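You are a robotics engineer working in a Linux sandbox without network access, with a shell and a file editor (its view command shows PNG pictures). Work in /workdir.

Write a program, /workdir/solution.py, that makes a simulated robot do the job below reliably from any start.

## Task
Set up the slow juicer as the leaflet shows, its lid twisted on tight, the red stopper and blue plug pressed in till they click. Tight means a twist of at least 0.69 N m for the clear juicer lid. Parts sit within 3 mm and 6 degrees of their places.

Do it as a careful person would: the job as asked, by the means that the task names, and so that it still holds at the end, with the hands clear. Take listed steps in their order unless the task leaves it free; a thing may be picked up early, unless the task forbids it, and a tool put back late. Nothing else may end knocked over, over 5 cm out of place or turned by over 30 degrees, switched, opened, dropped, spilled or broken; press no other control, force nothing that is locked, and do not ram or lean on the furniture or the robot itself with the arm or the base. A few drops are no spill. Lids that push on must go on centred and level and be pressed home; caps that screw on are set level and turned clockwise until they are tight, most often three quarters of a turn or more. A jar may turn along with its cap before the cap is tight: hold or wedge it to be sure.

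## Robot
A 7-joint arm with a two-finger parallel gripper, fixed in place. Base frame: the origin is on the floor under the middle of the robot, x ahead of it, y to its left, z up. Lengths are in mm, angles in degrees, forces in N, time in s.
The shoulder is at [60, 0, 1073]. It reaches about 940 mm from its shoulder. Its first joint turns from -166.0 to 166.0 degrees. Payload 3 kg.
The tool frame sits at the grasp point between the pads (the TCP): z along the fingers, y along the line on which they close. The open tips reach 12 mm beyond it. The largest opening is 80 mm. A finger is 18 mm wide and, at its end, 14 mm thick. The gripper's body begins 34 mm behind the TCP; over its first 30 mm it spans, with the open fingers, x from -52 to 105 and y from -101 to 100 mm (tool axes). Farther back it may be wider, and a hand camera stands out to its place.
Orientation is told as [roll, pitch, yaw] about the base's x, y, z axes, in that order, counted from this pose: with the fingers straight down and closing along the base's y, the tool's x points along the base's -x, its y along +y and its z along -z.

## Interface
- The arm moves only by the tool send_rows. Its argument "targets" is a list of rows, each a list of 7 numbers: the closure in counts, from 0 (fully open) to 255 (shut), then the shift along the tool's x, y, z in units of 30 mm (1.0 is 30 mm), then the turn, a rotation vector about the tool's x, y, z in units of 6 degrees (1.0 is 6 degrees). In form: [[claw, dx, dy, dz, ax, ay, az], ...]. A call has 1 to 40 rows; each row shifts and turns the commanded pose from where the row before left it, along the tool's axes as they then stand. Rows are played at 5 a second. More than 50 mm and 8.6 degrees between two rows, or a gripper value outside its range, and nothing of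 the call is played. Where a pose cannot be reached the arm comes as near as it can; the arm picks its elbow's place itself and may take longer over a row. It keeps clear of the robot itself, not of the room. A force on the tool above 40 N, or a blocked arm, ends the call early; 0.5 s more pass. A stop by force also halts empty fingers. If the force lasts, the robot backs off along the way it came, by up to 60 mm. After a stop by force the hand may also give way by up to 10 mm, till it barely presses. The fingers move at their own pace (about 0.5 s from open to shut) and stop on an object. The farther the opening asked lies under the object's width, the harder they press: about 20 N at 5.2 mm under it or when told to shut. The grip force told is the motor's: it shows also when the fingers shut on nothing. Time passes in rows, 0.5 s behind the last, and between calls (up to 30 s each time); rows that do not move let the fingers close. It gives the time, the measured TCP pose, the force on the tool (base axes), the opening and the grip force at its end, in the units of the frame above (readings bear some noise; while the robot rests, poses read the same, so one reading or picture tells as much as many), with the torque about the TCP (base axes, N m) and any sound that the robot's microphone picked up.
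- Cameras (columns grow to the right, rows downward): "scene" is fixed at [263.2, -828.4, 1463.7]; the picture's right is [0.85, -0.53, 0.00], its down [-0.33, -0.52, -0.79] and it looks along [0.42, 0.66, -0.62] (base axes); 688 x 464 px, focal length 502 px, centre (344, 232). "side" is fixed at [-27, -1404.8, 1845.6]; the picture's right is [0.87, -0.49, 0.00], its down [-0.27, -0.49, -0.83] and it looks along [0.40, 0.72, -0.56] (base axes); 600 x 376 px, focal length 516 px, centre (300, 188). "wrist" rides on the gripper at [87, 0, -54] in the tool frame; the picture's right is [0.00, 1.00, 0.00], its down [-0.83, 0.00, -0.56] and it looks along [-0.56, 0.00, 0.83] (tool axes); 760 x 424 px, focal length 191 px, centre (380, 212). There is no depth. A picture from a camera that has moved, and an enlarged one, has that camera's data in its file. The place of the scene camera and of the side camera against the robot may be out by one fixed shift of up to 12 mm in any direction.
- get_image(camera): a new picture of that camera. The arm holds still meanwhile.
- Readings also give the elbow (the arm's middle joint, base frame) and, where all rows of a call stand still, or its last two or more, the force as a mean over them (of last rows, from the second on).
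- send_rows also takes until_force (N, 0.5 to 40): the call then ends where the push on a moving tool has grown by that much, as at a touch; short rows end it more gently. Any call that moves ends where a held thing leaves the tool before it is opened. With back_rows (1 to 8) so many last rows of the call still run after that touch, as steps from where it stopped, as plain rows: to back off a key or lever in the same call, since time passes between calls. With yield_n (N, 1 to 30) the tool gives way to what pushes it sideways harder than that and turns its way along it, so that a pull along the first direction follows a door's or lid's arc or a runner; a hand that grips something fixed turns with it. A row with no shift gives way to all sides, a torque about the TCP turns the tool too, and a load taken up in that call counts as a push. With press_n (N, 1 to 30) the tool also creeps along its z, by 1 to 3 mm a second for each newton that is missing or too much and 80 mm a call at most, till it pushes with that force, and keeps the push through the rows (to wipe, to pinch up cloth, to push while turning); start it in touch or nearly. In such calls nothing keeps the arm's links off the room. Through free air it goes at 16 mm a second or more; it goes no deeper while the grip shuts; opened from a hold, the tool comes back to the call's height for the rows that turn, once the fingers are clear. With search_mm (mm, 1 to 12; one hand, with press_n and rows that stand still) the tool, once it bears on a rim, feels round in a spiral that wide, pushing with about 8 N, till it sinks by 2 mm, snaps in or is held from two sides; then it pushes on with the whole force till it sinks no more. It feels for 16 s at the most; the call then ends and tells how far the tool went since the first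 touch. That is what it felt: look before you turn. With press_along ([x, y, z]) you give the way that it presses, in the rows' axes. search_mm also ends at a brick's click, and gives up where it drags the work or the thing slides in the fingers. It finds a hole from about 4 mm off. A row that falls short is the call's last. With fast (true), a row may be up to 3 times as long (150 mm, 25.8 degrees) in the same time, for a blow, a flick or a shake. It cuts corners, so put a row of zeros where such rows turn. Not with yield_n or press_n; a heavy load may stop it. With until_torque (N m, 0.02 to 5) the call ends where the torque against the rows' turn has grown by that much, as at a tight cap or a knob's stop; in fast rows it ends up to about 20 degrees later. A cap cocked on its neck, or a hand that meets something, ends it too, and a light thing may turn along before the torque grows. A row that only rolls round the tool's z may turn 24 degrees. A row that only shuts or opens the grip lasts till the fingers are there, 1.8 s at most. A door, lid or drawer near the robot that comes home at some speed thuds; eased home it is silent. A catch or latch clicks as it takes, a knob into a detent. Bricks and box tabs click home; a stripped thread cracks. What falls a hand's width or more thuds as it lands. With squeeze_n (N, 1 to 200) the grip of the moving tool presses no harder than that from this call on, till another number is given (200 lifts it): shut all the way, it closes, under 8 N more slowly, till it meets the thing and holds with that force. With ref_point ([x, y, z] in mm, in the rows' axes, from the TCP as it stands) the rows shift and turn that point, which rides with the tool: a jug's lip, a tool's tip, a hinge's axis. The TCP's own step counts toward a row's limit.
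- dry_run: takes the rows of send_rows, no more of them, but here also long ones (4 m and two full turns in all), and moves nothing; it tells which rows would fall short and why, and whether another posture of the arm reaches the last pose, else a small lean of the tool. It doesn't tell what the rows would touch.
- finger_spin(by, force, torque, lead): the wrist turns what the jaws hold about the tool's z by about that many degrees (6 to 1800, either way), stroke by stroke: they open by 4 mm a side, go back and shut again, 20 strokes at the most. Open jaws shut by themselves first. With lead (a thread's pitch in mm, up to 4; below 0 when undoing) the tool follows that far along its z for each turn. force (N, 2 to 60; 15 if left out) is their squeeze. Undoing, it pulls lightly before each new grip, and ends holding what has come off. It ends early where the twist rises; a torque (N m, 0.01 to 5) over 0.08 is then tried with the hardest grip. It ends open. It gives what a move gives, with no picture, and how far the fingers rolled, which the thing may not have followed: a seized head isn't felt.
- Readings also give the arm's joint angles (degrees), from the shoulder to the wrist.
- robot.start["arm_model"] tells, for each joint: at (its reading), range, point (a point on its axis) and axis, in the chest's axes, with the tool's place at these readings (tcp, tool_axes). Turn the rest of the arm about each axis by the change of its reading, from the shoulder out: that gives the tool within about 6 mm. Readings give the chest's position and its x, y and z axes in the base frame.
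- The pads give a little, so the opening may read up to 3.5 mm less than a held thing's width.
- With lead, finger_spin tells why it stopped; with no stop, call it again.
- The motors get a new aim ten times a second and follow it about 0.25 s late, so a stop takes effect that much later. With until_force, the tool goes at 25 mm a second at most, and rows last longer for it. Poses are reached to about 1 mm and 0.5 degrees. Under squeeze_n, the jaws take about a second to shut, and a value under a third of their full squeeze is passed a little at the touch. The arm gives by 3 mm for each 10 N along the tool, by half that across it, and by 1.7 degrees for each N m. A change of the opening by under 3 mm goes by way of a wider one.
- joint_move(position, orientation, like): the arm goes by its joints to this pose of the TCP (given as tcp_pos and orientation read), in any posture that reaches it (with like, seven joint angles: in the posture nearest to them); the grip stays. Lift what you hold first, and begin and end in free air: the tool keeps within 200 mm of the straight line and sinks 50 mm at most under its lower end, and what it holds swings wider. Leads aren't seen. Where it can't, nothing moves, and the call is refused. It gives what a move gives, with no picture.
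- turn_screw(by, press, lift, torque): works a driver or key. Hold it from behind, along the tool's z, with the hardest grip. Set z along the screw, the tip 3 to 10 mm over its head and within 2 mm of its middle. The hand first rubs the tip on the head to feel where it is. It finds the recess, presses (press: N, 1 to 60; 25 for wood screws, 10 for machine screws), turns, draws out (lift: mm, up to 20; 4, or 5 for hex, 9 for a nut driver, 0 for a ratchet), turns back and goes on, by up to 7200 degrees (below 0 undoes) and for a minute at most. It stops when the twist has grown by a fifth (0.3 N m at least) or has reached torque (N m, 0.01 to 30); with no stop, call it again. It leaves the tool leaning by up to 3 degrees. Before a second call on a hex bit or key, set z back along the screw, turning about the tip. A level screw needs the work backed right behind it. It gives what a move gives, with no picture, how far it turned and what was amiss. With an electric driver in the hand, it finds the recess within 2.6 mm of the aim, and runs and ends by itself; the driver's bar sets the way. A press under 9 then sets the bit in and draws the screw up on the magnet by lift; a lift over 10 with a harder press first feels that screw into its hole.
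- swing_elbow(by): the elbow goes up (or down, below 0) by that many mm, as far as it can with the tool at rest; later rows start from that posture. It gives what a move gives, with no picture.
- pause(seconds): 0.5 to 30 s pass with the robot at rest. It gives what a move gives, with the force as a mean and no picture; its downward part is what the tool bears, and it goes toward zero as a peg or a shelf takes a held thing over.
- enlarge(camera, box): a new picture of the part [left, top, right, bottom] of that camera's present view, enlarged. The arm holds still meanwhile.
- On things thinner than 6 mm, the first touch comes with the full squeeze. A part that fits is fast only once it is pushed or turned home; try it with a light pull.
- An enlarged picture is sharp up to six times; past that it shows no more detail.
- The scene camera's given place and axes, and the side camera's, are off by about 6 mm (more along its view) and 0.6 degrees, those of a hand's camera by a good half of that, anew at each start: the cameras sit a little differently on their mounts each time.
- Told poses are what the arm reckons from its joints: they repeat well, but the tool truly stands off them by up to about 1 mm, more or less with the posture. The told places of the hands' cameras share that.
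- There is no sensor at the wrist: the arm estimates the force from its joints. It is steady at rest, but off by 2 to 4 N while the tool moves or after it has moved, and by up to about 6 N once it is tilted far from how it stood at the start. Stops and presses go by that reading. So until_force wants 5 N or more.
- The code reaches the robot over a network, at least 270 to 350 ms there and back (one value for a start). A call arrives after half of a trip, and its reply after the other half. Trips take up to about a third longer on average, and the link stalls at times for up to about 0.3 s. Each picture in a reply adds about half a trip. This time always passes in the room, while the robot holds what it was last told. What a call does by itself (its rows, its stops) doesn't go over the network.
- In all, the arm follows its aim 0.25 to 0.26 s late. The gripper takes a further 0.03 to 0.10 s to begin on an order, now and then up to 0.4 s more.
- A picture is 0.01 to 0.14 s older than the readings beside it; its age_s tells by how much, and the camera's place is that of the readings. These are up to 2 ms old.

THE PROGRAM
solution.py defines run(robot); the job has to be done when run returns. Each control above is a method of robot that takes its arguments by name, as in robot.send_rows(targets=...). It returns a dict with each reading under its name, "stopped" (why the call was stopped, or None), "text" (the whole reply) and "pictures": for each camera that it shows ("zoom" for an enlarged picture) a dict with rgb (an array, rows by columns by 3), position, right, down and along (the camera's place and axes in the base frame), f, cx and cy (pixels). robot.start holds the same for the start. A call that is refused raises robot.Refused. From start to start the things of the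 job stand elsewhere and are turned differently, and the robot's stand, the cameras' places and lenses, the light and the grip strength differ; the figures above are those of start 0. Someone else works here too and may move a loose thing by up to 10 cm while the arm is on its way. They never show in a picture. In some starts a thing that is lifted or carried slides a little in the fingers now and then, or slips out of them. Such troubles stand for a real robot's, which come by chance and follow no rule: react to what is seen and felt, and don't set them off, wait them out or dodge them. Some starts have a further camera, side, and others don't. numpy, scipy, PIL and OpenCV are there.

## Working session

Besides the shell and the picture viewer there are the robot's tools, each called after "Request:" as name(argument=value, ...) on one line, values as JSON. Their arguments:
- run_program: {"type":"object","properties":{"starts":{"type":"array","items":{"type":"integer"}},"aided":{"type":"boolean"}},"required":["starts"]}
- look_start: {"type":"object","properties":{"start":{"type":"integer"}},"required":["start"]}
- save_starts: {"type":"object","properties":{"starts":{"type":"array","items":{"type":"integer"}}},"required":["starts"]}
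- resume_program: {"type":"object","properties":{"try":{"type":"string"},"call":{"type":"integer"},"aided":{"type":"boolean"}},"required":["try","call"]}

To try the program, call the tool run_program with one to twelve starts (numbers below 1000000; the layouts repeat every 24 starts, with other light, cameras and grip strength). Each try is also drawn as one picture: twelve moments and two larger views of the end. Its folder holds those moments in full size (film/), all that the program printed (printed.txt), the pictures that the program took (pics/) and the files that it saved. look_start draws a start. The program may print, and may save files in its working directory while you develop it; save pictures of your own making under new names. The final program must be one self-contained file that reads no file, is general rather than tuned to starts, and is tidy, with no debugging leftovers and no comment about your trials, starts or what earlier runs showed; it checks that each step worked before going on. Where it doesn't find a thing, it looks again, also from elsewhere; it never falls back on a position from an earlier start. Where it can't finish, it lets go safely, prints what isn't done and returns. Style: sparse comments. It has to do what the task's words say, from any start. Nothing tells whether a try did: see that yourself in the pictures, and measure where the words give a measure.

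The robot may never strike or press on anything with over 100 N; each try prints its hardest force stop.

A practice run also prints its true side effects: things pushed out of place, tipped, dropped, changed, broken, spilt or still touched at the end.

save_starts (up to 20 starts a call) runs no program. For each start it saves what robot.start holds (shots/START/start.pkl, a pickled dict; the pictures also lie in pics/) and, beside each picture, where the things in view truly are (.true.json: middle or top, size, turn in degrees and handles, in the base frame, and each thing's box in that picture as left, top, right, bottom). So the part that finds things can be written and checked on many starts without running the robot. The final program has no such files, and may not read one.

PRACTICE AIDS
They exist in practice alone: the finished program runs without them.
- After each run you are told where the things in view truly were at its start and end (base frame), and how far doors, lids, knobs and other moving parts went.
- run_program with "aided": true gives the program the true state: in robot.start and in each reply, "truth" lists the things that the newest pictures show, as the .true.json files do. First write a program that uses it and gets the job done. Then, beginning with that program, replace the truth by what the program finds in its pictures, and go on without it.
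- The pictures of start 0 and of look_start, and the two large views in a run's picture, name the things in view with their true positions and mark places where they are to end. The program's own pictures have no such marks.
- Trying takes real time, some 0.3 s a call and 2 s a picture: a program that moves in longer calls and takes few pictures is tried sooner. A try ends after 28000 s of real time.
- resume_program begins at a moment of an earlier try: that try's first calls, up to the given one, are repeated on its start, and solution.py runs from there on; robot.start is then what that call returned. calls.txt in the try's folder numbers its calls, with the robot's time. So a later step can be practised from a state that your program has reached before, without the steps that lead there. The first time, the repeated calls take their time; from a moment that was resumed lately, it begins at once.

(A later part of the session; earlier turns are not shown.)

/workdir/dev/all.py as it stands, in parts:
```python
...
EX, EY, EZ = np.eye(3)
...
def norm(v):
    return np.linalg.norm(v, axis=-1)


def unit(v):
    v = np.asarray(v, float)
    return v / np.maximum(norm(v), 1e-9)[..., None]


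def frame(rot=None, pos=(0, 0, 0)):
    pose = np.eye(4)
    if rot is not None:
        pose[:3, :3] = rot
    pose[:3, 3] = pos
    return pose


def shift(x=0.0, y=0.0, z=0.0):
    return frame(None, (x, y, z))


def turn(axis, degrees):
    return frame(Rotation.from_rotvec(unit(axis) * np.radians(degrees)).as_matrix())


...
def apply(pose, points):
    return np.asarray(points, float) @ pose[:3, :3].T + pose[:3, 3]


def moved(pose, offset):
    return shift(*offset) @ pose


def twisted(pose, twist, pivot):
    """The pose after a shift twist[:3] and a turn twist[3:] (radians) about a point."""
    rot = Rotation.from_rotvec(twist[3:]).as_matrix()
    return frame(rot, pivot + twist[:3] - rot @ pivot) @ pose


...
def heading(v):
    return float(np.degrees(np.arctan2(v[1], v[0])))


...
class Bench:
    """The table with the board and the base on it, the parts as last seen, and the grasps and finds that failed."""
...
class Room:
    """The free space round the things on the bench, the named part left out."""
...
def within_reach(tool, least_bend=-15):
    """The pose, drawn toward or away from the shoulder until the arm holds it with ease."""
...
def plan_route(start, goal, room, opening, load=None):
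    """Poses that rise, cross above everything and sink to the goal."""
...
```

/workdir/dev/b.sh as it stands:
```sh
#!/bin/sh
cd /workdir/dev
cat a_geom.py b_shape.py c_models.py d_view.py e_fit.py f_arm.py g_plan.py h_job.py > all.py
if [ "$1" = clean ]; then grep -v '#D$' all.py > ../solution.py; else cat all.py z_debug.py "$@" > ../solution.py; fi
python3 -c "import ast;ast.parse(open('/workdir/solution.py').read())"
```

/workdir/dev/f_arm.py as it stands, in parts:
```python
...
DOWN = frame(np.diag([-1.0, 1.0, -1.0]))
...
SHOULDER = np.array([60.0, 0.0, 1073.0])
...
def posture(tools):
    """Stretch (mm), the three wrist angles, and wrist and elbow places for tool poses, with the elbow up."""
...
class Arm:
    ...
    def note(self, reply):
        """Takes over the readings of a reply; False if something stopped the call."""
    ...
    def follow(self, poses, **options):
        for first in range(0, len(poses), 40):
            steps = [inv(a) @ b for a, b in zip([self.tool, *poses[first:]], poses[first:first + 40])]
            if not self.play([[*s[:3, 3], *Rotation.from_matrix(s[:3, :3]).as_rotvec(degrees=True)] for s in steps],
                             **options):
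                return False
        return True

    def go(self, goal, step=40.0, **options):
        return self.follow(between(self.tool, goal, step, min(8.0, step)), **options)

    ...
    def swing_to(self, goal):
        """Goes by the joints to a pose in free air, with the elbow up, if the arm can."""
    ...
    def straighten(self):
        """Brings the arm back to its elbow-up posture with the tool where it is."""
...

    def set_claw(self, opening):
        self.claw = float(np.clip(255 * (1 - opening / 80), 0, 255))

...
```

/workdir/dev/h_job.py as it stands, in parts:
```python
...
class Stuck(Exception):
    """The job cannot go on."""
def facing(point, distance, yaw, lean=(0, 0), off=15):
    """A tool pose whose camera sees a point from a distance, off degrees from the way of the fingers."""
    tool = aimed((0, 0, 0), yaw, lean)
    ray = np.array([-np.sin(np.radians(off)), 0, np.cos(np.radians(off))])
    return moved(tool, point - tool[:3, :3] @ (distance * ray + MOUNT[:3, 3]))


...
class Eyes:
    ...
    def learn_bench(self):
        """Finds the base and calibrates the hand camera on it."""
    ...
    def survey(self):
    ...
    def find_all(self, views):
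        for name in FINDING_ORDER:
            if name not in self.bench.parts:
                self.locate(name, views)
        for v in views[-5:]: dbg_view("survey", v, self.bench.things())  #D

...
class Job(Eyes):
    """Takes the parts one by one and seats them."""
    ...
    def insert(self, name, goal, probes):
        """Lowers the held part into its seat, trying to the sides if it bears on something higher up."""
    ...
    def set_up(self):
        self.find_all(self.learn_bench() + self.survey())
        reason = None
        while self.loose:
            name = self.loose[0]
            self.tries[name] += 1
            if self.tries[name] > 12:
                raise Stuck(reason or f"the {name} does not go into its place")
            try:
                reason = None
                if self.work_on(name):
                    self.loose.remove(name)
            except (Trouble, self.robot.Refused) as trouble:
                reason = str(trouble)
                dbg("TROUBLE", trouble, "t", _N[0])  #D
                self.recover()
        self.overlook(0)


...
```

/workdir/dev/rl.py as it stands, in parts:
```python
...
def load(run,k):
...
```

```bash
cd /workdir/dev; cat > x11.py <<'E'
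def run(robot):
    job=Job(robot); a=job.arm
    base=shift(331,512,762)@turn(EZ,-45); job.bench=Bench(base,base@shift(170,240,-12))
    def st(tag): print(tag,a.tool[:3,3].round(),a.reply["joint angles"],a.reply["elbow"],"want",posture(a.tool)[5].round(),[l for l in a.reply["text"].split("\n") if "reach" in l or "stop" in l or "elbow" in l and ":" not in l[:7]])
    jm=robot.joint_move
    class R:
        Refused=robot.Refused
        def __getattr__(s,n):
            def g(**k):
                try: return getattr(robot,n)(**k)
                except robot.Refused as e: print("REFUSED",n,k.get("position"),e); raise
            return g
    a.robot=R(); st("start")
    goal=within_reach(facing(apply(base,60*EZ),300,heading(base[:3,3]-SHOULDER)-95,off=12),22)
    a.straighten(); st("straightened")
    for k in range(3):
        a.follow(plan_route(a.tool,goal,Room(job.bench,None),a.width)); st("route")
        if norm((a.tool-goal)[:3,3])<8: break
        if k==0:
            a.go(moved(a.tool,150*unit((a.tool[:3,3]-SHOULDER)*[1,1,0])+50*EZ)); st("out"); a.straighten(); st("straightened")
        else: a.swing_to(moved(goal,60*EZ)); st("swung")
E
./b.sh x11.py; python3 - <<'E'
import pickle,glob
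for s in [187, 211, 235, 259, 283, 307, 331, 355, 193, 217, 241, 265, 191, 239, 263, 184, 208, 232, 188, 236]:
    d=pickle.load(open(f'/workdir/shots/{s}/start.pkl','rb')); print(s,s%24,d['tcp_pos'],d['joint angles'],d['elbow'])
E
```

```text
187 19 [56.9, 551.2, 1109.4] [88.7, -0.9, 1.6, 113.9, 0.1, 66.9, 90.3] [58.9, 77.1, 1390.0]
211 19 [72.2, 371.8, 1118.7] [72.8, -34.3, 13.2, 143.7, 7.9, 70.1, 81.1] [9.0, -100.9, 1379.0]
235 19 [435.7, 213.7, 1084.5] [28.4, -20.6, 1.2, 138.4, 0.5, 62.2, 29.3] [29.1, -15.0, 1398.0]
259 19 [345.2, 440.8, 1090.5] [56.9, -4.7, 0.2, 121.2, 0.0, 63.5, 57.0] [90.8, 47.0, 1395.1]
283 19 [309.7, 223.8, 1151.9] [54.3, -41.7, -9.7, 144.1, -6.6, 77.4, 48.5] [-16.0, -130.1, 1363.1]
307 19 [-131.2, 353.5, 1098.3] [56.4, -46.3, 51.4, 139.4, 35.5, 76.6, 87.9] [-100.1, -124.9, 1327.9]
331 19 [125.0, 531.5, 1089.9] [80.9, -2.9, 2.0, 119.2, 0.2, 63.7, 83.0] [68.2, 66.0, 1393.2]
355 19 [114.1, 531.0, 1161.3] [76.8, -5.1, 7.1, 111.0, 0.7, 74.2, 83.6] [61.8, 54.9, 1395.0]
193 1 [-159.2, 365.0, 1099.4] [62.9, -36.9, 50.0, 136.3, 28.9, 71.8, 96.8] [-62.9, -103.0, 1357.0]
217 1 [59.5, 379.2, 1078.4] [71.1, -31.8, 17.4, 147.4, 10.2, 63.4, 81.6] [4.0, -86.0, 1383.0]
241 1 [-109.7, 491.8, 1139.8] [56.5, -11.2, 49.1, 116.4, 8.9, 71.2, 102.2] [3.1, 28.1, 1393.0]
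265 1 [-7.5, 531.1, 1164.8] [18.6, -17.9, 70.5, 109.8, 17.3, 76.9, 84.1] [-32.0, 51.1, 1382.0]
191 23 [502.3, 239.5, 1140.6] [27.4, -10.1, 1.0, 119.7, 0.2, 70.4, 28.4] [81.9, 12.9, 1399.0]
239 23 [356.3, 272.7, 1098.1] [43.4, -26.7, -0.7, 141.7, -0.4, 65.1, 43.0] [11.1, -48.0, 1392.1]
263 23 [-85.8, 429.0, 1106.2] [78.6, -20.2, 27.6, 132.3, 10.0, 66.1, 100.6] [15.1, -31.9, 1395.0]
184 16 [75.7, 496.8, 1124.4] [64.6, -11.7, 22.1, 122.8, 4.6, 68.1, 84.4] [37.1, 22.9, 1397.9]
208 16 [-7.2, 401.7, 1128.0] [57.5, -34.0, 35.5, 136.7, 19.8, 72.9, 82.1] [-45.0, -75.9, 1373.0]
232 16 [-54.2, 430.2, 1150.4] [65.4, -25.3, 33.9, 128.2, 14.4, 73.8, 92.6] [-12.0, -48.1, 1388.1]
188 20 [342.5, 442.9, 1076.1] [57.4, -3.9, 0.0, 122.4, 0.0, 61.5, 57.5] [92.9, 50.9, 1394.0]
236 20 [374.7, 33.9, 1098.8] [14.7, -44.5, -7.4, 153.7, -5.5, 70.6, 11.3] [-95.0, -52.1, 1356.0]
```

Request:
resume_program(try="064_start163", call=1)

```text
start 163: the program ran to its end; ended at 14 s after 10 calls; force stops 0; side effects: none; picture: runs/069_start163/film.png
truly, at the start (base frame, mm): clear juice beaker middle [75.0, 478.0, 791.0], turned -22.0 degrees; black pulp beaker middle [602.0, 110.0, 779.0], turned -161.0 degrees; green froth sieve middle [402.0, 286.0, 776.0], turned -30.0 degrees; clear juicing drum middle [12.0, 795.0, 790.0], turned -32.0 degrees; yellow shaft seal middle [208.0, 300.0, 763.0], turned -62.0 degrees; white wiper frame middle [-116.0, 677.0, 790.0], turned 38.0 degrees; gold strainer basket middle [110.0, 622.0, 800.0], turned -133.0 degrees; brown auger middle [382.0, 148.0, 805.0], turned -117.0 degrees; red hopper middle [658.0, 255.0, 783.0], turned -98.0 degrees; black pusher middle [483.0, 213.0, 801.0], turned -1.0 degrees; orange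 cleaning brush middle [267.0, 352.0, 818.0], turned -45.0 degrees; clear juicer lid middle [513.0, 375.0, 810.0], turned -45.0 degrees; red spout stopper middle [383.0, 617.0, 774.0], turned 135.0 degrees; blue pulp plug middle [267.0, 286.0, 774.0], turned -99.0 degrees
truly, at the end (base frame, mm): clear juice beaker middle [75.0, 478.0, 791.0], turned -22.0 degrees; black pulp beaker middle [602.0, 110.0, 779.0], turned -161.0 degrees; green froth sieve middle [402.0, 286.0, 776.0], turned -30.0 degrees; clear juicing drum middle [12.0, 795.0, 790.0], turned -32.0 degrees; yellow shaft seal middle [208.0, 300.0, 763.0], turned -62.0 degrees; white wiper frame middle [-116.0, 677.0, 790.0], turned 38.0 degrees; gold strainer basket middle [110.0, 622.0, 800.0], turned -133.0 degrees; brown auger middle [382.0, 148.0, 805.0], turned -117.0 degrees; red hopper middle [658.0, 255.0, 783.0], turned -98.0 degrees; black pusher middle [483.0, 213.0, 801.0], turned -1.0 degrees; orange cleaning brush middle [267.0, 352.0, 818.0], turned -45.0 degrees; clear juicer lid middle [513.0, 375.0, 810.0], turned -45.0 degrees; red spout stopper middle [383.0, 617.0, 774.0], turned 135.0 degrees; blue pulp plug middle [267.0, 286.0, 774.0], turned -99.0 degrees
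start [ -66.  379. 1082.] [25.1, -74.2, 59.8, 138.4, 57.0, 96.6, 65.8] [-235.1, -58.9, 1198.9] want [  82.  -65. 1392.] ["out of reach, approached as far as the arm can: row 3 (row 3: the arm would meet the robot's body; short by 40.0 mm and 3.0 degrees)"]
REFUSED joint_move [-66.2, 378.7, 1081.9] it found no way there; nothing moved
straightened [ -66.  379. 1082.] [25.1, -74.2, 59.8, 138.4, 57.0, 96.6, 65.8] [-235.1, -58.9, 1198.9] want [  82.  -65. 1392.] ['out of reach, approached as far as the arm can: row 1']
route [ -66.  379. 1082.] [25.1, -74.2, 59.8, 138.4, 57.0, 96.6, 65.8] [-235.1, -58.9, 1198.9] want [  82.  -65. 1392.] ["out of reach, approached as far as the arm can: row 1 (row 1: the arm would meet the robot's body; short by 40.0 mm and 3.0 degrees)"]
out [-114.  521. 1131.] [-2.6, -75.2, 65.5, 105.8, 68.1, 108.5, 70.3] [-233.0, 88.1, 1187.1] want [  37.   69. 1391.] []
REFUSED joint_move [-114.1, 521.1, 1130.6] it found no way there; nothing moved
straightened [-114.  521. 1131.] [-1.2, -72.6, 66.8, 106.1, 66.0, 106.1, 71.1] [-230.2, 82.2, 1198.1] want [  37.   68. 1392.] ['out of reach, approached as far as the arm can: row 1']
route [ -46.  518. 1132.] [-7.0, -76.8, 63.5, 109.8, 67.6, 109.2, 65.3] [-228.2, 110.1, 1181.1] want [  50.   51. 1395.] ["out of reach, approached as far as the arm can: row 2 (row 2: the arm would meet the robot's body; short by 10.0 mm and 1.0 degrees)"]
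REFUSED joint_move [351.6787298686892, 498.6263588946874, 1122.4442802201418] it found no way there; nothing moved
swung [ -46.  518. 1132.] [-7.0, -76.8, 63.5, 109.8, 67.6, 109.2, 65.3] [-228.2, 110.1, 1181.1] want [  50.   51. 1395.] ["out of reach, approached as far as the arm can: row 2 (row 2: the arm would meet the robot's body; short by 10.0 mm and 1.0 degrees)"]
route [ -46.  518. 1132.] [-7.0, -76.7, 63.5, 109.7, 67.5, 109.2, 65.4] [-228.2, 110.1, 1181.1] want [  50.   51. 1395.] ["out of reach, approached as far as the arm can: row 1 (row 1: the arm would meet the robot's body; short by 40.0 mm and 2.0 degrees)"]
REFUSED joint_move [351.6787298686892, 498.6263588946874, 1122.4442802201418] it found no way there; nothing moved
swung [ -46.  518. 1132.] [-7.0, -76.7, 63.5, 109.7, 67.5, 109.2, 65.4] [-228.2, 110.1, 1181.1] want [  50.   51. 1395.] ["out of reach, approached as far as the arm can: row 1 (row 1: the arm would meet the robot's body; short by 40.0 mm and 2.0 degrees)"]
```

Request:
run_program(starts=[163])

```text
start 163: the program ran to its end; ended at 11 s after 10 calls; force stops 0; side effects: none; picture: runs/070_start163/film.png
truly, at the start (base frame, mm): clear juice beaker middle [75.0, 478.0, 791.0], turned -22.0 degrees; black pulp beaker middle [602.0, 110.0, 779.0], turned -161.0 degrees; green froth sieve middle [402.0, 286.0, 776.0], turned -30.0 degrees; clear juicing drum middle [12.0, 795.0, 790.0], turned -32.0 degrees; yellow shaft seal middle [208.0, 300.0, 763.0], turned -62.0 degrees; white wiper frame middle [-116.0, 677.0, 790.0], turned 38.0 degrees; gold strainer basket middle [110.0, 622.0, 800.0], turned -133.0 degrees; brown auger middle [382.0, 148.0, 805.0], turned -117.0 degrees; red hopper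 middle [658.0, 255.0, 783.0], turned -98.0 degrees; black pusher middle [483.0, 213.0, 801.0], turned -1.0 degrees; orange cleaning brush middle [267.0, 352.0, 818.0], turned -45.0 degrees; clear juicer lid middle [513.0, 375.0, 810.0], turned -45.0 degrees; red spout stopper middle [383.0, 617.0, 774.0], turned 135.0 degrees; blue pulp plug middle [267.0, 286.0, 774.0], turned -99.0 degrees
truly, at the end (base frame, mm): clear juice beaker middle [75.0, 478.0, 791.0], turned -22.0 degrees; black pulp beaker middle [602.0, 110.0, 779.0], turned -161.0 degrees; green froth sieve middle [402.0, 286.0, 776.0], turned -30.0 degrees; clear juicing drum middle [12.0, 795.0, 790.0], turned -32.0 degrees; yellow shaft seal middle [208.0, 300.0, 763.0], turned -62.0 degrees; white wiper frame middle [-116.0, 677.0, 790.0], turned 38.0 degrees; gold strainer basket middle [110.0, 622.0, 800.0], turned -133.0 degrees; brown auger middle [382.0, 148.0, 805.0], turned -117.0 degrees; red hopper middle [658.0, 255.0, 783.0], turned -98.0 degrees; black pusher middle [483.0, 213.0, 801.0], turned -1.0 degrees; orange cleaning brush middle [267.0, 352.0, 818.0], turned -45.0 degrees; clear juicer lid middle [513.0, 375.0, 810.0], turned -45.0 degrees; red spout stopper middle [383.0, 617.0, 774.0], turned 135.0 degrees; blue pulp plug middle [267.0, 286.0, 774.0], turned -99.0 degrees
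start [-143.  357. 1082.] [59.9, -41.4, 51.8, 140.2, 33.1, 71.7, 92.2] [-81.9, -115.1, 1344.1] want [  87.  -48. 1395.] []
REFUSED joint_move [-142.9, 357.4, 1081.6] it found no way there; nothing moved
straightened [-143.  357. 1082.] [62.3, -39.6, 50.2, 140.4, 31.2, 70.5, 93.8] [-71.0, -113.0, 1349.9] want [  87.  -48. 1395.] ['out of reach, approached as far as the arm can: row 1']
route [ -65.  379. 1081.] [24.0, -75.6, 59.8, 138.3, 58.0, 97.9, 64.9] [-239.0, -54.9, 1192.1] want [  81.  -65. 1392.] ["out of reach, approached as far as the arm can: row 3 (row 3: the arm would meet the robot's body; short by 38.0 mm and 2.0 degrees)"]
out [-113.  522. 1131.] [-3.5, -76.5, 64.7, 105.5, 69.2, 109.8, 69.7] [-234.2, 93.4, 1181.1] want [  37.   69. 1391.] []
REFUSED joint_move [-113.2, 522.2, 1131.3] it found no way there; nothing moved
straightened [-113.  522. 1131.] [-0.8, -70.8, 67.6, 106.1, 64.8, 104.8, 71.5] [-226.9, 80.0, 1207.0] want [  37.   69. 1391.] ['out of reach, approached as far as the arm can: row 1']
route [ -55.  519. 1131.] [-5.6, -75.0, 64.5, 109.5, 66.6, 107.7, 66.3] [-227.1, 103.1, 1189.0] want [  48.   53. 1395.] ["out of reach, approached as far as the arm can: row 2 (row 2: the arm would meet the robot's body; short by 19.0 mm and 1.0 degrees)"]
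REFUSED joint_move [351.6787298686892, 498.6263588946874, 1122.4442802201418] it found no way there; nothing moved
swung [ -55.  519. 1131.] [-5.6, -75.0, 64.5, 109.5, 66.6, 107.7, 66.3] [-227.1, 103.1, 1189.0] want [  48.   53. 1395.] ["out of reach, approached as far as the arm can: row 2 (row 2: the arm would meet the robot's body; short by 19.0 mm and 1.0 degrees)"]
route [ -55.  519. 1131.] [-5.6, -75.0, 64.5, 109.5, 66.5, 107.8, 66.3] [-227.1, 103.1, 1189.0] want [  48.   53. 1395.] ["out of reach, approached as far as the arm can: row 1 (row 1: the arm would meet the robot's body; short by 37.0 mm and 2.0 degrees)"]
REFUSED joint_move [351.6787298686892, 498.6263588946874, 1122.4442802201418] it found no way there; nothing moved
swung [ -55.  519. 1131.] [-5.6, -75.0, 64.5, 109.5, 66.5, 107.8, 66.3] [-227.1, 103.1, 1189.0] want [  48.   53. 1395.] ["out of reach, approached as far as the arm can: row 1 (row 1: the arm would meet the robot's body; short by 37.0 mm and 2.0 degrees)"]
```

```bash
cd /workdir; python3 - <<'E'
import cv2,numpy as np
def ld(f): im=cv2.imread(f); return cv2.resize(im,(620,410))
rows=[np.hstack([ld(f'{d}/pics/000_{c}.png') for c in ('scene','side','wrist')]) for d in ('runs/064_start163','shots/307','shots/193')]
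cv2.imwrite('pics/a.png',np.vstack(rows))
E
```

```text
(no output)
```

View /workdir/pics/a.png

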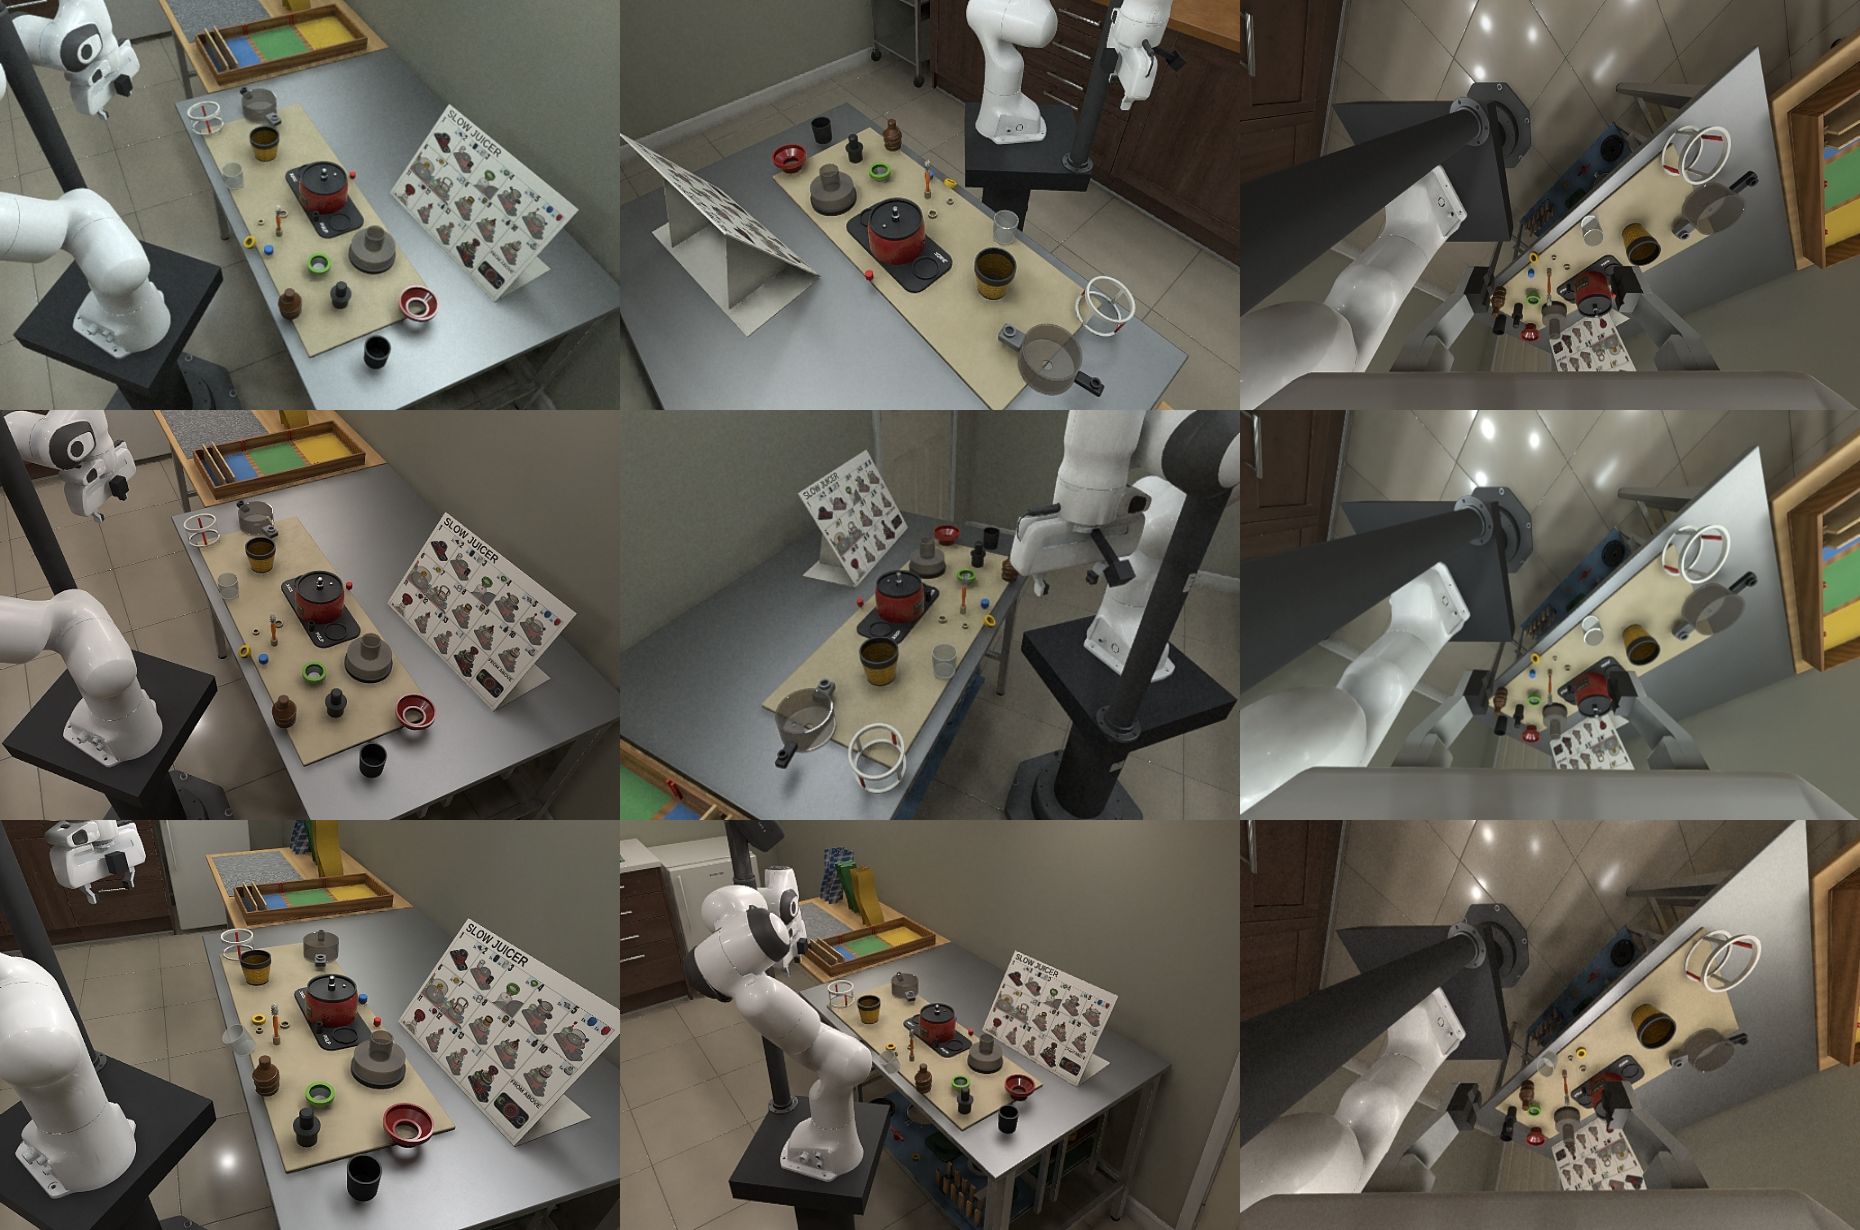

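```bash
cd /workdir/dev; cp keep3/f_arm.py keep3/h_job.py .; grep -c "swing_to" f_arm.py h_job.py; grep -n "2.4 if strict" h_job.py; python3 - <<'E'
import pickle
d=pickle.load(open('/workdir/shots/307/start.pkl','rb')); print(d['arm_model']); print([k for k in d]); print(d['chest position'],d['chest axes'],d['tcp_pos'],d['orientation'])
E
```

```text
f_arm.py:0
h_job.py:0
506:        seated = self.see_seated(name, seat, 5 if name == "brush" else 3.2, 2.4 if strict else 5.5)
{'at': [56.42, -46.33, 51.4, 139.41, 35.53, 76.65, 87.91], 'range': [[-164.0, 164.0], [-99.0, 99.0], [-164.0, 164.0], [6.0, 174.0], [-164.0, 164.0], [-33.0, 179.0], [-209.0, 119.0]], 'point': [[60.0, 0.0, 0.0], [60.0, 0.0, 0.0], [-66.4, -190.4, 218.2], [-100.5, -125.2, 255.4], [-134.3, 265.5, 232.1], [-134.3, 265.5, 232.1], [-131.1, 353.4, 125.2]], 'axis': [[0.0, 0.0, 1.0], [-0.8331, 0.5531, 0.0], [-0.4001, -0.6026, 0.6905], [-0.8183, -0.1045, -0.5653], [0.0353, 0.9724, -0.2308], [-0.9993, 0.0363, 0.0002], [-0.0002, 0.0002, -1.0]], 'slides': [False, False, False, False, False, False, False], 'tcp': [-131.1, 353.4, 25.2], 'tool_axes': [[-1.0, -0.0002, 0.0002], [-0.0002, 1.0, 0.0002], [-0.0002, 0.0002, -1.0]]}
['stopped', 'text', 't', 'tcp_pos', 'orientation', 'ft_force', 'torque', 'grip_width', 'gripper_force', 'joint angles', 'elbow', 'chest position', 'chest axes', 'pictures', 'arm_model']
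[0.1, -0.1, 1072.9] [[1.0, 0.0, 0.0], [0.0, 1.0, 0.0], [0.0, 0.0, 1.0]] [-131.2, 353.5, 1098.3] [0.0, 0.0, 0.0]
```

```bash
cd /workdir/dev; cat > e73.py <<'E'
import sys; sys.path.insert(0,'/workdir/dev'); from ed import *
sub('f_arm.py',('    def set_claw(self, opening):','''    def pose_at(self, joints):
        """The tool's pose at these joint angles."""
        start = self.robot.start
        model, chest = start["arm_model"], frame(np.transpose(start["chest axes"]), start["chest position"])
        pose = frame(np.transpose(model["tool_axes"]), model["tcp"])
        for change, point, axis in list(zip(np.radians(joints - model["at"]), model["point"], model["axis"]))[::-1]:
            pose = twisted(pose, np.r_[0, 0, 0, change * np.array(axis)], np.array(point))
        return chest @ pose

    def pass_mast(self):
        """Brings an arm that starts behind its own mast to the front: it turns away, rises upright and folds again."""
        first = np.array(self.robot.start["joint angles"])
        way = np.array([first, first + (40, 0, 0, 0, 0, 0, 0), (first[0] + first[2] - 5, -15, 55, 25, 0, 72, first[6]),
                        (0, -15, 0, 25, 0, 72, 0), (0, -25, 0, 130, 0, 75, 0)])
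        for joints in [first, *np.vstack([np.linspace(a, b, 4)[1:] for a, b in zip(way, way[1:])])]:
            pose = self.pose_at(joints)
            orientation = Rotation.from_matrix((pose @ DOWN)[:3, :3]).as_euler("xyz", degrees=True)
            with contextlib.suppress(self.robot.Refused):
                self.note(self.robot.joint_move(position=pose[:3, 3].tolist(), orientation=orientation.tolist(),
                                                like=joints.tolist()))
            print(joints.round(), pose[:3,3].round(), self.reply["joint angles"], self.reply["stopped"])  #D

    def set_claw(self, opening):'''))
sub('h_job.py',('''        self.find_all(self.learn_bench() + self.survey())
''','''        try:
            views = self.learn_bench()
        except Trouble:
            if "robot's body" not in self.arm.reply["text"]:
                raise
            self.arm.pass_mast()
            views = self.learn_bench()
        self.find_all(views + self.survey())
'''))
E
python3 e73.py; cat > x10.py <<'E'
def run(robot):
    job=Job(robot); a=job.arm
    def stop(views): raise Stuck("survey done %s"%job.bench.base[:3,3].round(1))
    job.find_all=stop
    try: job.set_up()
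    except (Stuck,Trouble,robot.Refused) as t: print("stopped",t,a.reply["joint angles"],a.reply["text"][-300:])
E
./b.sh x10.py
```

```text
(no output)
```

Request:
run_program(starts=[163,193])

```text
start 163: the program ran to its end; ended at 70 s after 35 calls; force stops 0; side effects: none; picture: runs/071_start163/film.png
truly, at the start (base frame, mm): clear juice beaker middle [75.0, 478.0, 791.0], turned -22.0 degrees; black pulp beaker middle [602.0, 110.0, 779.0], turned -161.0 degrees; green froth sieve middle [402.0, 286.0, 776.0], turned -30.0 degrees; clear juicing drum middle [12.0, 795.0, 790.0], turned -32.0 degrees; yellow shaft seal middle [208.0, 300.0, 763.0], turned -62.0 degrees; white wiper frame middle [-116.0, 677.0, 790.0], turned 38.0 degrees; gold strainer basket middle [110.0, 622.0, 800.0], turned -133.0 degrees; brown auger middle [382.0, 148.0, 805.0], turned -117.0 degrees; red hopper middle [658.0, 255.0, 783.0], turned -98.0 degrees; black pusher middle [483.0, 213.0, 801.0], turned -1.0 degrees; orange cleaning brush middle [267.0, 352.0, 818.0], turned -45.0 degrees; clear juicer lid middle [513.0, 375.0, 810.0], turned -45.0 degrees; red spout stopper middle [383.0, 617.0, 774.0], turned 135.0 degrees; blue pulp plug middle [267.0, 286.0, 774.0], turned -99.0 degrees
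truly, at the end (base frame, mm): clear juice beaker middle [75.0, 478.0, 791.0], turned -22.0 degrees; black pulp beaker middle [602.0, 110.0, 779.0], turned -161.0 degrees; green froth sieve middle [402.0, 286.0, 776.0], turned -30.0 degrees; clear juicing drum middle [12.0, 795.0, 790.0], turned -32.0 degrees; yellow shaft seal middle [208.0, 300.0, 763.0], turned -62.0 degrees; white wiper frame middle [-116.0, 677.0, 790.0], turned 38.0 degrees; gold strainer basket middle [110.0, 622.0, 800.0], turned -133.0 degrees; brown auger middle [382.0, 148.0, 805.0], turned -117.0 degrees; red hopper middle [658.0, 255.0, 783.0], turned -98.0 degrees; black pusher middle [483.0, 213.0, 801.0], turned -1.0 degrees; orange cleaning brush middle [267.0, 352.0, 818.0], turned -45.0 degrees; clear juicer lid middle [513.0, 375.0, 810.0], turned -45.0 degrees; red spout stopper middle [383.0, 617.0, 774.0], turned 135.0 degrees; blue pulp plug middle [267.0, 286.0, 774.0], turned -99.0 degrees
[ 60. -41.  52. 140.  33.  72.  92.] [-142.  357. 1082.] [59.8, -41.6, 51.9, 140.3, 33.3, 71.8, 92.1] None
[ 73. -41.  52. 140.  33.  72.  92.] [-219.  301. 1082.] [59.8, -41.6, 51.9, 140.3, 33.3, 71.8, 92.1] None
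[ 87. -41.  52. 140.  33.  72.  92.] [-281.  228. 1082.] [59.8, -41.6, 51.9, 140.3, 33.3, 71.8, 92.1] None
[100. -41.  52. 140.  33.  72.  92.] [-325.  144. 1082.] [99.1, -42.1, 52.4, 140.0, 33.7, 72.4, 91.6] None
[102. -33.  53. 102.  22.  72.  92.] [-475.   73. 1350.] [102.8, -32.2, 52.5, 101.9, 21.6, 71.5, 92.5] None
[104. -24.  54.  63.  11.  72.  92.] [-451.  -25. 1643.] [102.0, -24.9, 54.2, 63.1, 13.6, 72.3, 91.2] None
[107. -15.  55.  25.   0.  72.  92.] [-248.  -75. 1866.] [106.5, -16.5, 50.7, 26.5, 5.0, 71.5, 91.2] None
[ 71. -15.  37.  25.   0.  72.  61.] [-125.  171. 1888.] [82.8, -13.4, 37.3, 25.7, -12.9, 71.9, 63.6] None
[ 36. -15.  18.  25.   0.  72.  31.] [ 117.  190. 1903.] [63.9, -14.1, 16.1, 27.0, -27.3, 72.3, 35.6] None
[  0. -15.   0.  25.   0.  72.   0.] [ 236.   -0. 1908.] [37.6, -15.7, 0.5, 25.9, -39.4, 74.0, 6.6] None
[  0. -18.   0.  60.   0.  73.   0.] [ 457.   -0. 1734.] [0.3, -18.4, -0.3, 60.2, 0.1, 72.7, -0.2] None
[  0. -22.   0.  95.   0.  74.   0.] [ 550.   -0. 1460.] [0.3, -21.8, -0.3, 95.2, 0.1, 73.8, -0.1] None
[  0. -25.   0. 130.   0.  75.   0.] [ 482.   -0. 1168.] [0.2, -25.2, -0.2, 130.2, 0.0, 74.8, -0.1] None
stopped survey done [330.5 514.9 762. ] [19.5, -7.2, -0.9, 123.8, -0.4, 63.3, -26.4] on: [-0.2, 0.1, 45.3]
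ft_force: [-0.5, 0.6, 0.2]
torque: [-0.12, -0.17, 0.01]
grip_width: 80.0
gripper_force: 0.1
joint angles: [19.5, -7.2, -0.9, 123.8, -0.4, 63.3, -26.4]
elbow: [99.9, 12.9, 1397.1]
chest position: [0.0, -0.1, 1073.1]
chest axes: [[1.0, 0.0, 0.0], [0.0, 1.0, 0.0], [0.0, 0.0, 1.0]]

start 193: the program ran to its end; ended at 77 s after 35 calls; force stops 0; side effects: none; picture: runs/071_start193/film.png
truly, at the start (base frame, mm): clear juice beaker middle [134.0, 365.0, 787.0], turned -120.0 degrees; black pulp beaker middle [523.0, 165.0, 779.0], turned -134.0 degrees; green froth sieve middle [373.0, 302.0, 776.0], turned 166.0 degrees; clear juicing drum middle [91.0, 863.0, 790.0], turned -64.0 degrees; yellow shaft seal middle [112.0, 474.0, 768.0], turned 102.0 degrees; white wiper frame middle [-144.0, 752.0, 794.0], turned 39.0 degrees; gold strainer basket middle [-4.0, 644.0, 800.0], turned -45.0 degrees; brown auger middle [257.0, 284.0, 805.0], turned 153.0 degrees; red hopper middle [555.0, 299.0, 783.0], turned 172.0 degrees; black pusher middle [395.0, 205.0, 801.0], turned -152.0 degrees; orange cleaning brush middle [197.0, 423.0, 818.0], turned -45.0 degrees; clear juicer lid middle [443.0, 445.0, 810.0], turned -45.0 degrees; red spout stopper middle [383.0, 595.0, 774.0], turned 120.0 degrees; blue pulp plug middle [311.0, 673.0, 774.0], turned -47.0 degrees
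truly, at the end (base frame, mm): clear juice beaker middle [134.0, 365.0, 787.0], turned -120.0 degrees; black pulp beaker middle [523.0, 165.0, 779.0], turned -134.0 degrees; green froth sieve middle [373.0, 302.0, 776.0], turned 166.0 degrees; clear juicing drum middle [91.0, 863.0, 790.0], turned -64.0 degrees; yellow shaft seal middle [112.0, 474.0, 768.0], turned 102.0 degrees; white wiper frame middle [-144.0, 752.0, 794.0], turned 39.0 degrees; gold strainer basket middle [-4.0, 644.0, 800.0], turned -45.0 degrees; brown auger middle [257.0, 284.0, 805.0], turned 153.0 degrees; red hopper middle [555.0, 299.0, 783.0], turned 172.0 degrees; black pusher middle [395.0, 205.0, 801.0], turned -152.0 degrees; orange cleaning brush middle [197.0, 423.0, 818.0], turned -45.0 degrees; clear juicer lid middle [443.0, 445.0, 810.0], turned -45.0 degrees; red spout stopper middle [383.0, 595.0, 774.0], turned 120.0 degrees; blue pulp plug middle [311.0, 673.0, 774.0], turned -47.0 degrees
[ 63. -37.  50. 136.  29.  72.  97.] [-159.  365. 1100.] [62.6, -37.2, 50.2, 136.4, 29.1, 71.8, 96.4] None
[ 76. -37.  50. 136.  29.  72.  97.] [-237.  305. 1100.] [62.6, -37.2, 50.2, 136.4, 29.1, 71.8, 96.4] None
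[ 90. -37.  50. 136.  29.  72.  97.] [-299.  228. 1100.] [88.5, -37.6, 50.7, 136.2, 29.8, 72.2, 96.3] None
[103. -37.  50. 136.  29.  72.  97.] [-342.  139. 1100.] [101.7, -37.8, 50.9, 136.2, 29.7, 72.2, 96.2] None
[105. -30.  52.  99.  19.  72.  97.] [-477.   74. 1368.] [102.4, -30.8, 52.5, 98.9, 21.1, 72.5, 95.8] None
[106. -22.  53.  62.  10.  72.  97.] [-446.  -22. 1652.] [103.4, -23.3, 53.9, 61.5, 12.2, 72.6, 95.8] None
[108. -15.  55.  25.   0.  72.  97.] [-246.  -81. 1865.] [107.2, -16.1, 51.7, 25.9, 4.4, 71.7, 95.9] None
[ 72. -15.  37.  25.   0.  72.  65.] [-128.  169. 1888.] [84.8, -13.3, 37.0, 25.8, -13.5, 71.9, 66.8] None
[ 36. -15.  18.  25.   0.  72.  32.] [ 116.  191. 1903.] [60.2, -14.2, 16.6, 26.9, -23.4, 72.0, 36.6] None
[  0. -15.   0.  25.   0.  72.   0.] [ 236.    0. 1908.] [30.2, -16.1, 0.2, 26.8, -31.7, 72.8, 5.8] None
[  0. -18.   0.  60.   0.  73.   0.] [ 457.   -0. 1734.] [0.5, -18.6, -0.3, 60.4, -0.2, 72.6, -0.1] None
[  0. -22.   0.  95.   0.  74.   0.] [ 550.   -0. 1460.] [0.4, -21.8, -0.3, 95.1, -0.2, 73.9, 0.0] None
[  0. -25.   0. 130.   0.  75.   0.] [ 482.   -0. 1168.] [0.3, -24.9, -0.3, 129.9, -0.2, 75.1, 0.0] None
stopped survey done [260.4 585.8 762. ] [29.2, -13.7, 0.3, 130.5, -0.2, 63.0, -15.3] on: [-0.3, -0.1, 45.0]
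ft_force: [-1.4, 0.4, 0.6]
torque: [-0.03, -0.34, 0.16]
grip_width: 80.0
gripper_force: 0.0
joint angles: [29.2, -13.7, 0.3, 130.5, -0.2, 63.0, -15.3]
elbow: [64.0, 3.0, 1400.0]
chest position: [-0.0, 0.1, 1073.1]
chest axes: [[1.0, 0.0, 0.0], [0.0, 1.0, 0.0], [0.0, 0.0, 1.0]]
```

```bash
cd /workdir/dev; ./b.sh clean && python3 lint.py | head -6; awk 'length>120' ../solution.py; grep -c "dbg\|#D" ../solution.py; diff keep/solution_063.py ../solution.py; cp ../solution.py keep/solution_072.py; cp *.py keep3/ 2>/dev/null
```

```text
outlines 204 unused {'eye', 'step'}
outlines 240 unused {'eye', 'step'}
skin 243 unused {'step'}
attrs never read set()
undefined set()
['        print("The juicer is set up." if job.lid_tight else "Not done: the lid did not get tight; all else is set up.")', '        print(f"Stopped, as {trouble}. Not done: {\', \'.join(job.loose) or \'moving the hand clear\'}.")']
0
1007a1008,1028
>     def pose_at(self, joints):
>         """The tool's pose at these joint angles."""
>         start = self.robot.start
>         model, chest = start["arm_model"], frame(np.transpose(start["chest axes"]), start["chest position"])
>         pose = frame(np.transpose(model["tool_axes"]), model["tcp"])
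>         for change, point, axis in list(zip(np.radians(joints - model["at"]), model["point"], model["axis"]))[::-1]:
>             pose = twisted(pose, np.r_[0, 0, 0, change * np.array(axis)], np.array(point))
>         return chest @ pose
> 
>     def pass_mast(self):
>         """Brings an arm that starts behind its own mast to the front: it turns away, rises upright and folds again."""
>         first = np.array(self.robot.start["joint angles"])
>         way = np.array([first, first + (40, 0, 0, 0, 0, 0, 0), (first[0] + first[2] - 5, -15, 55, 25, 0, 72, first[6]),
>                         (0, -15, 0, 25, 0, 72, 0), (0, -25, 0, 130, 0, 75, 0)])
>         for joints in [first, *np.vstack([np.linspace(a, b, 4)[1:] for a, b in zip(way, way[1:])])]:
>             pose = self.pose_at(joints)
>             orientation = Rotation.from_matrix((pose @ DOWN)[:3, :3]).as_euler("xyz", degrees=True)
>             with contextlib.suppress(self.robot.Refused):
>                 self.note(self.robot.joint_move(position=pose[:3, 3].tolist(), orientation=orientation.tolist(),
>                                                 like=joints.tolist()))
> 
1963c1984,1991
<         self.find_all(self.learn_bench() + self.survey())
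---
>         try:
>             views = self.learn_bench()
>         except Trouble:
>             if "robot's body" not in self.arm.reply["text"]:
>                 raise
>             self.arm.pass_mast()
>             views = self.learn_bench()
>         self.find_all(views + self.survey())
```

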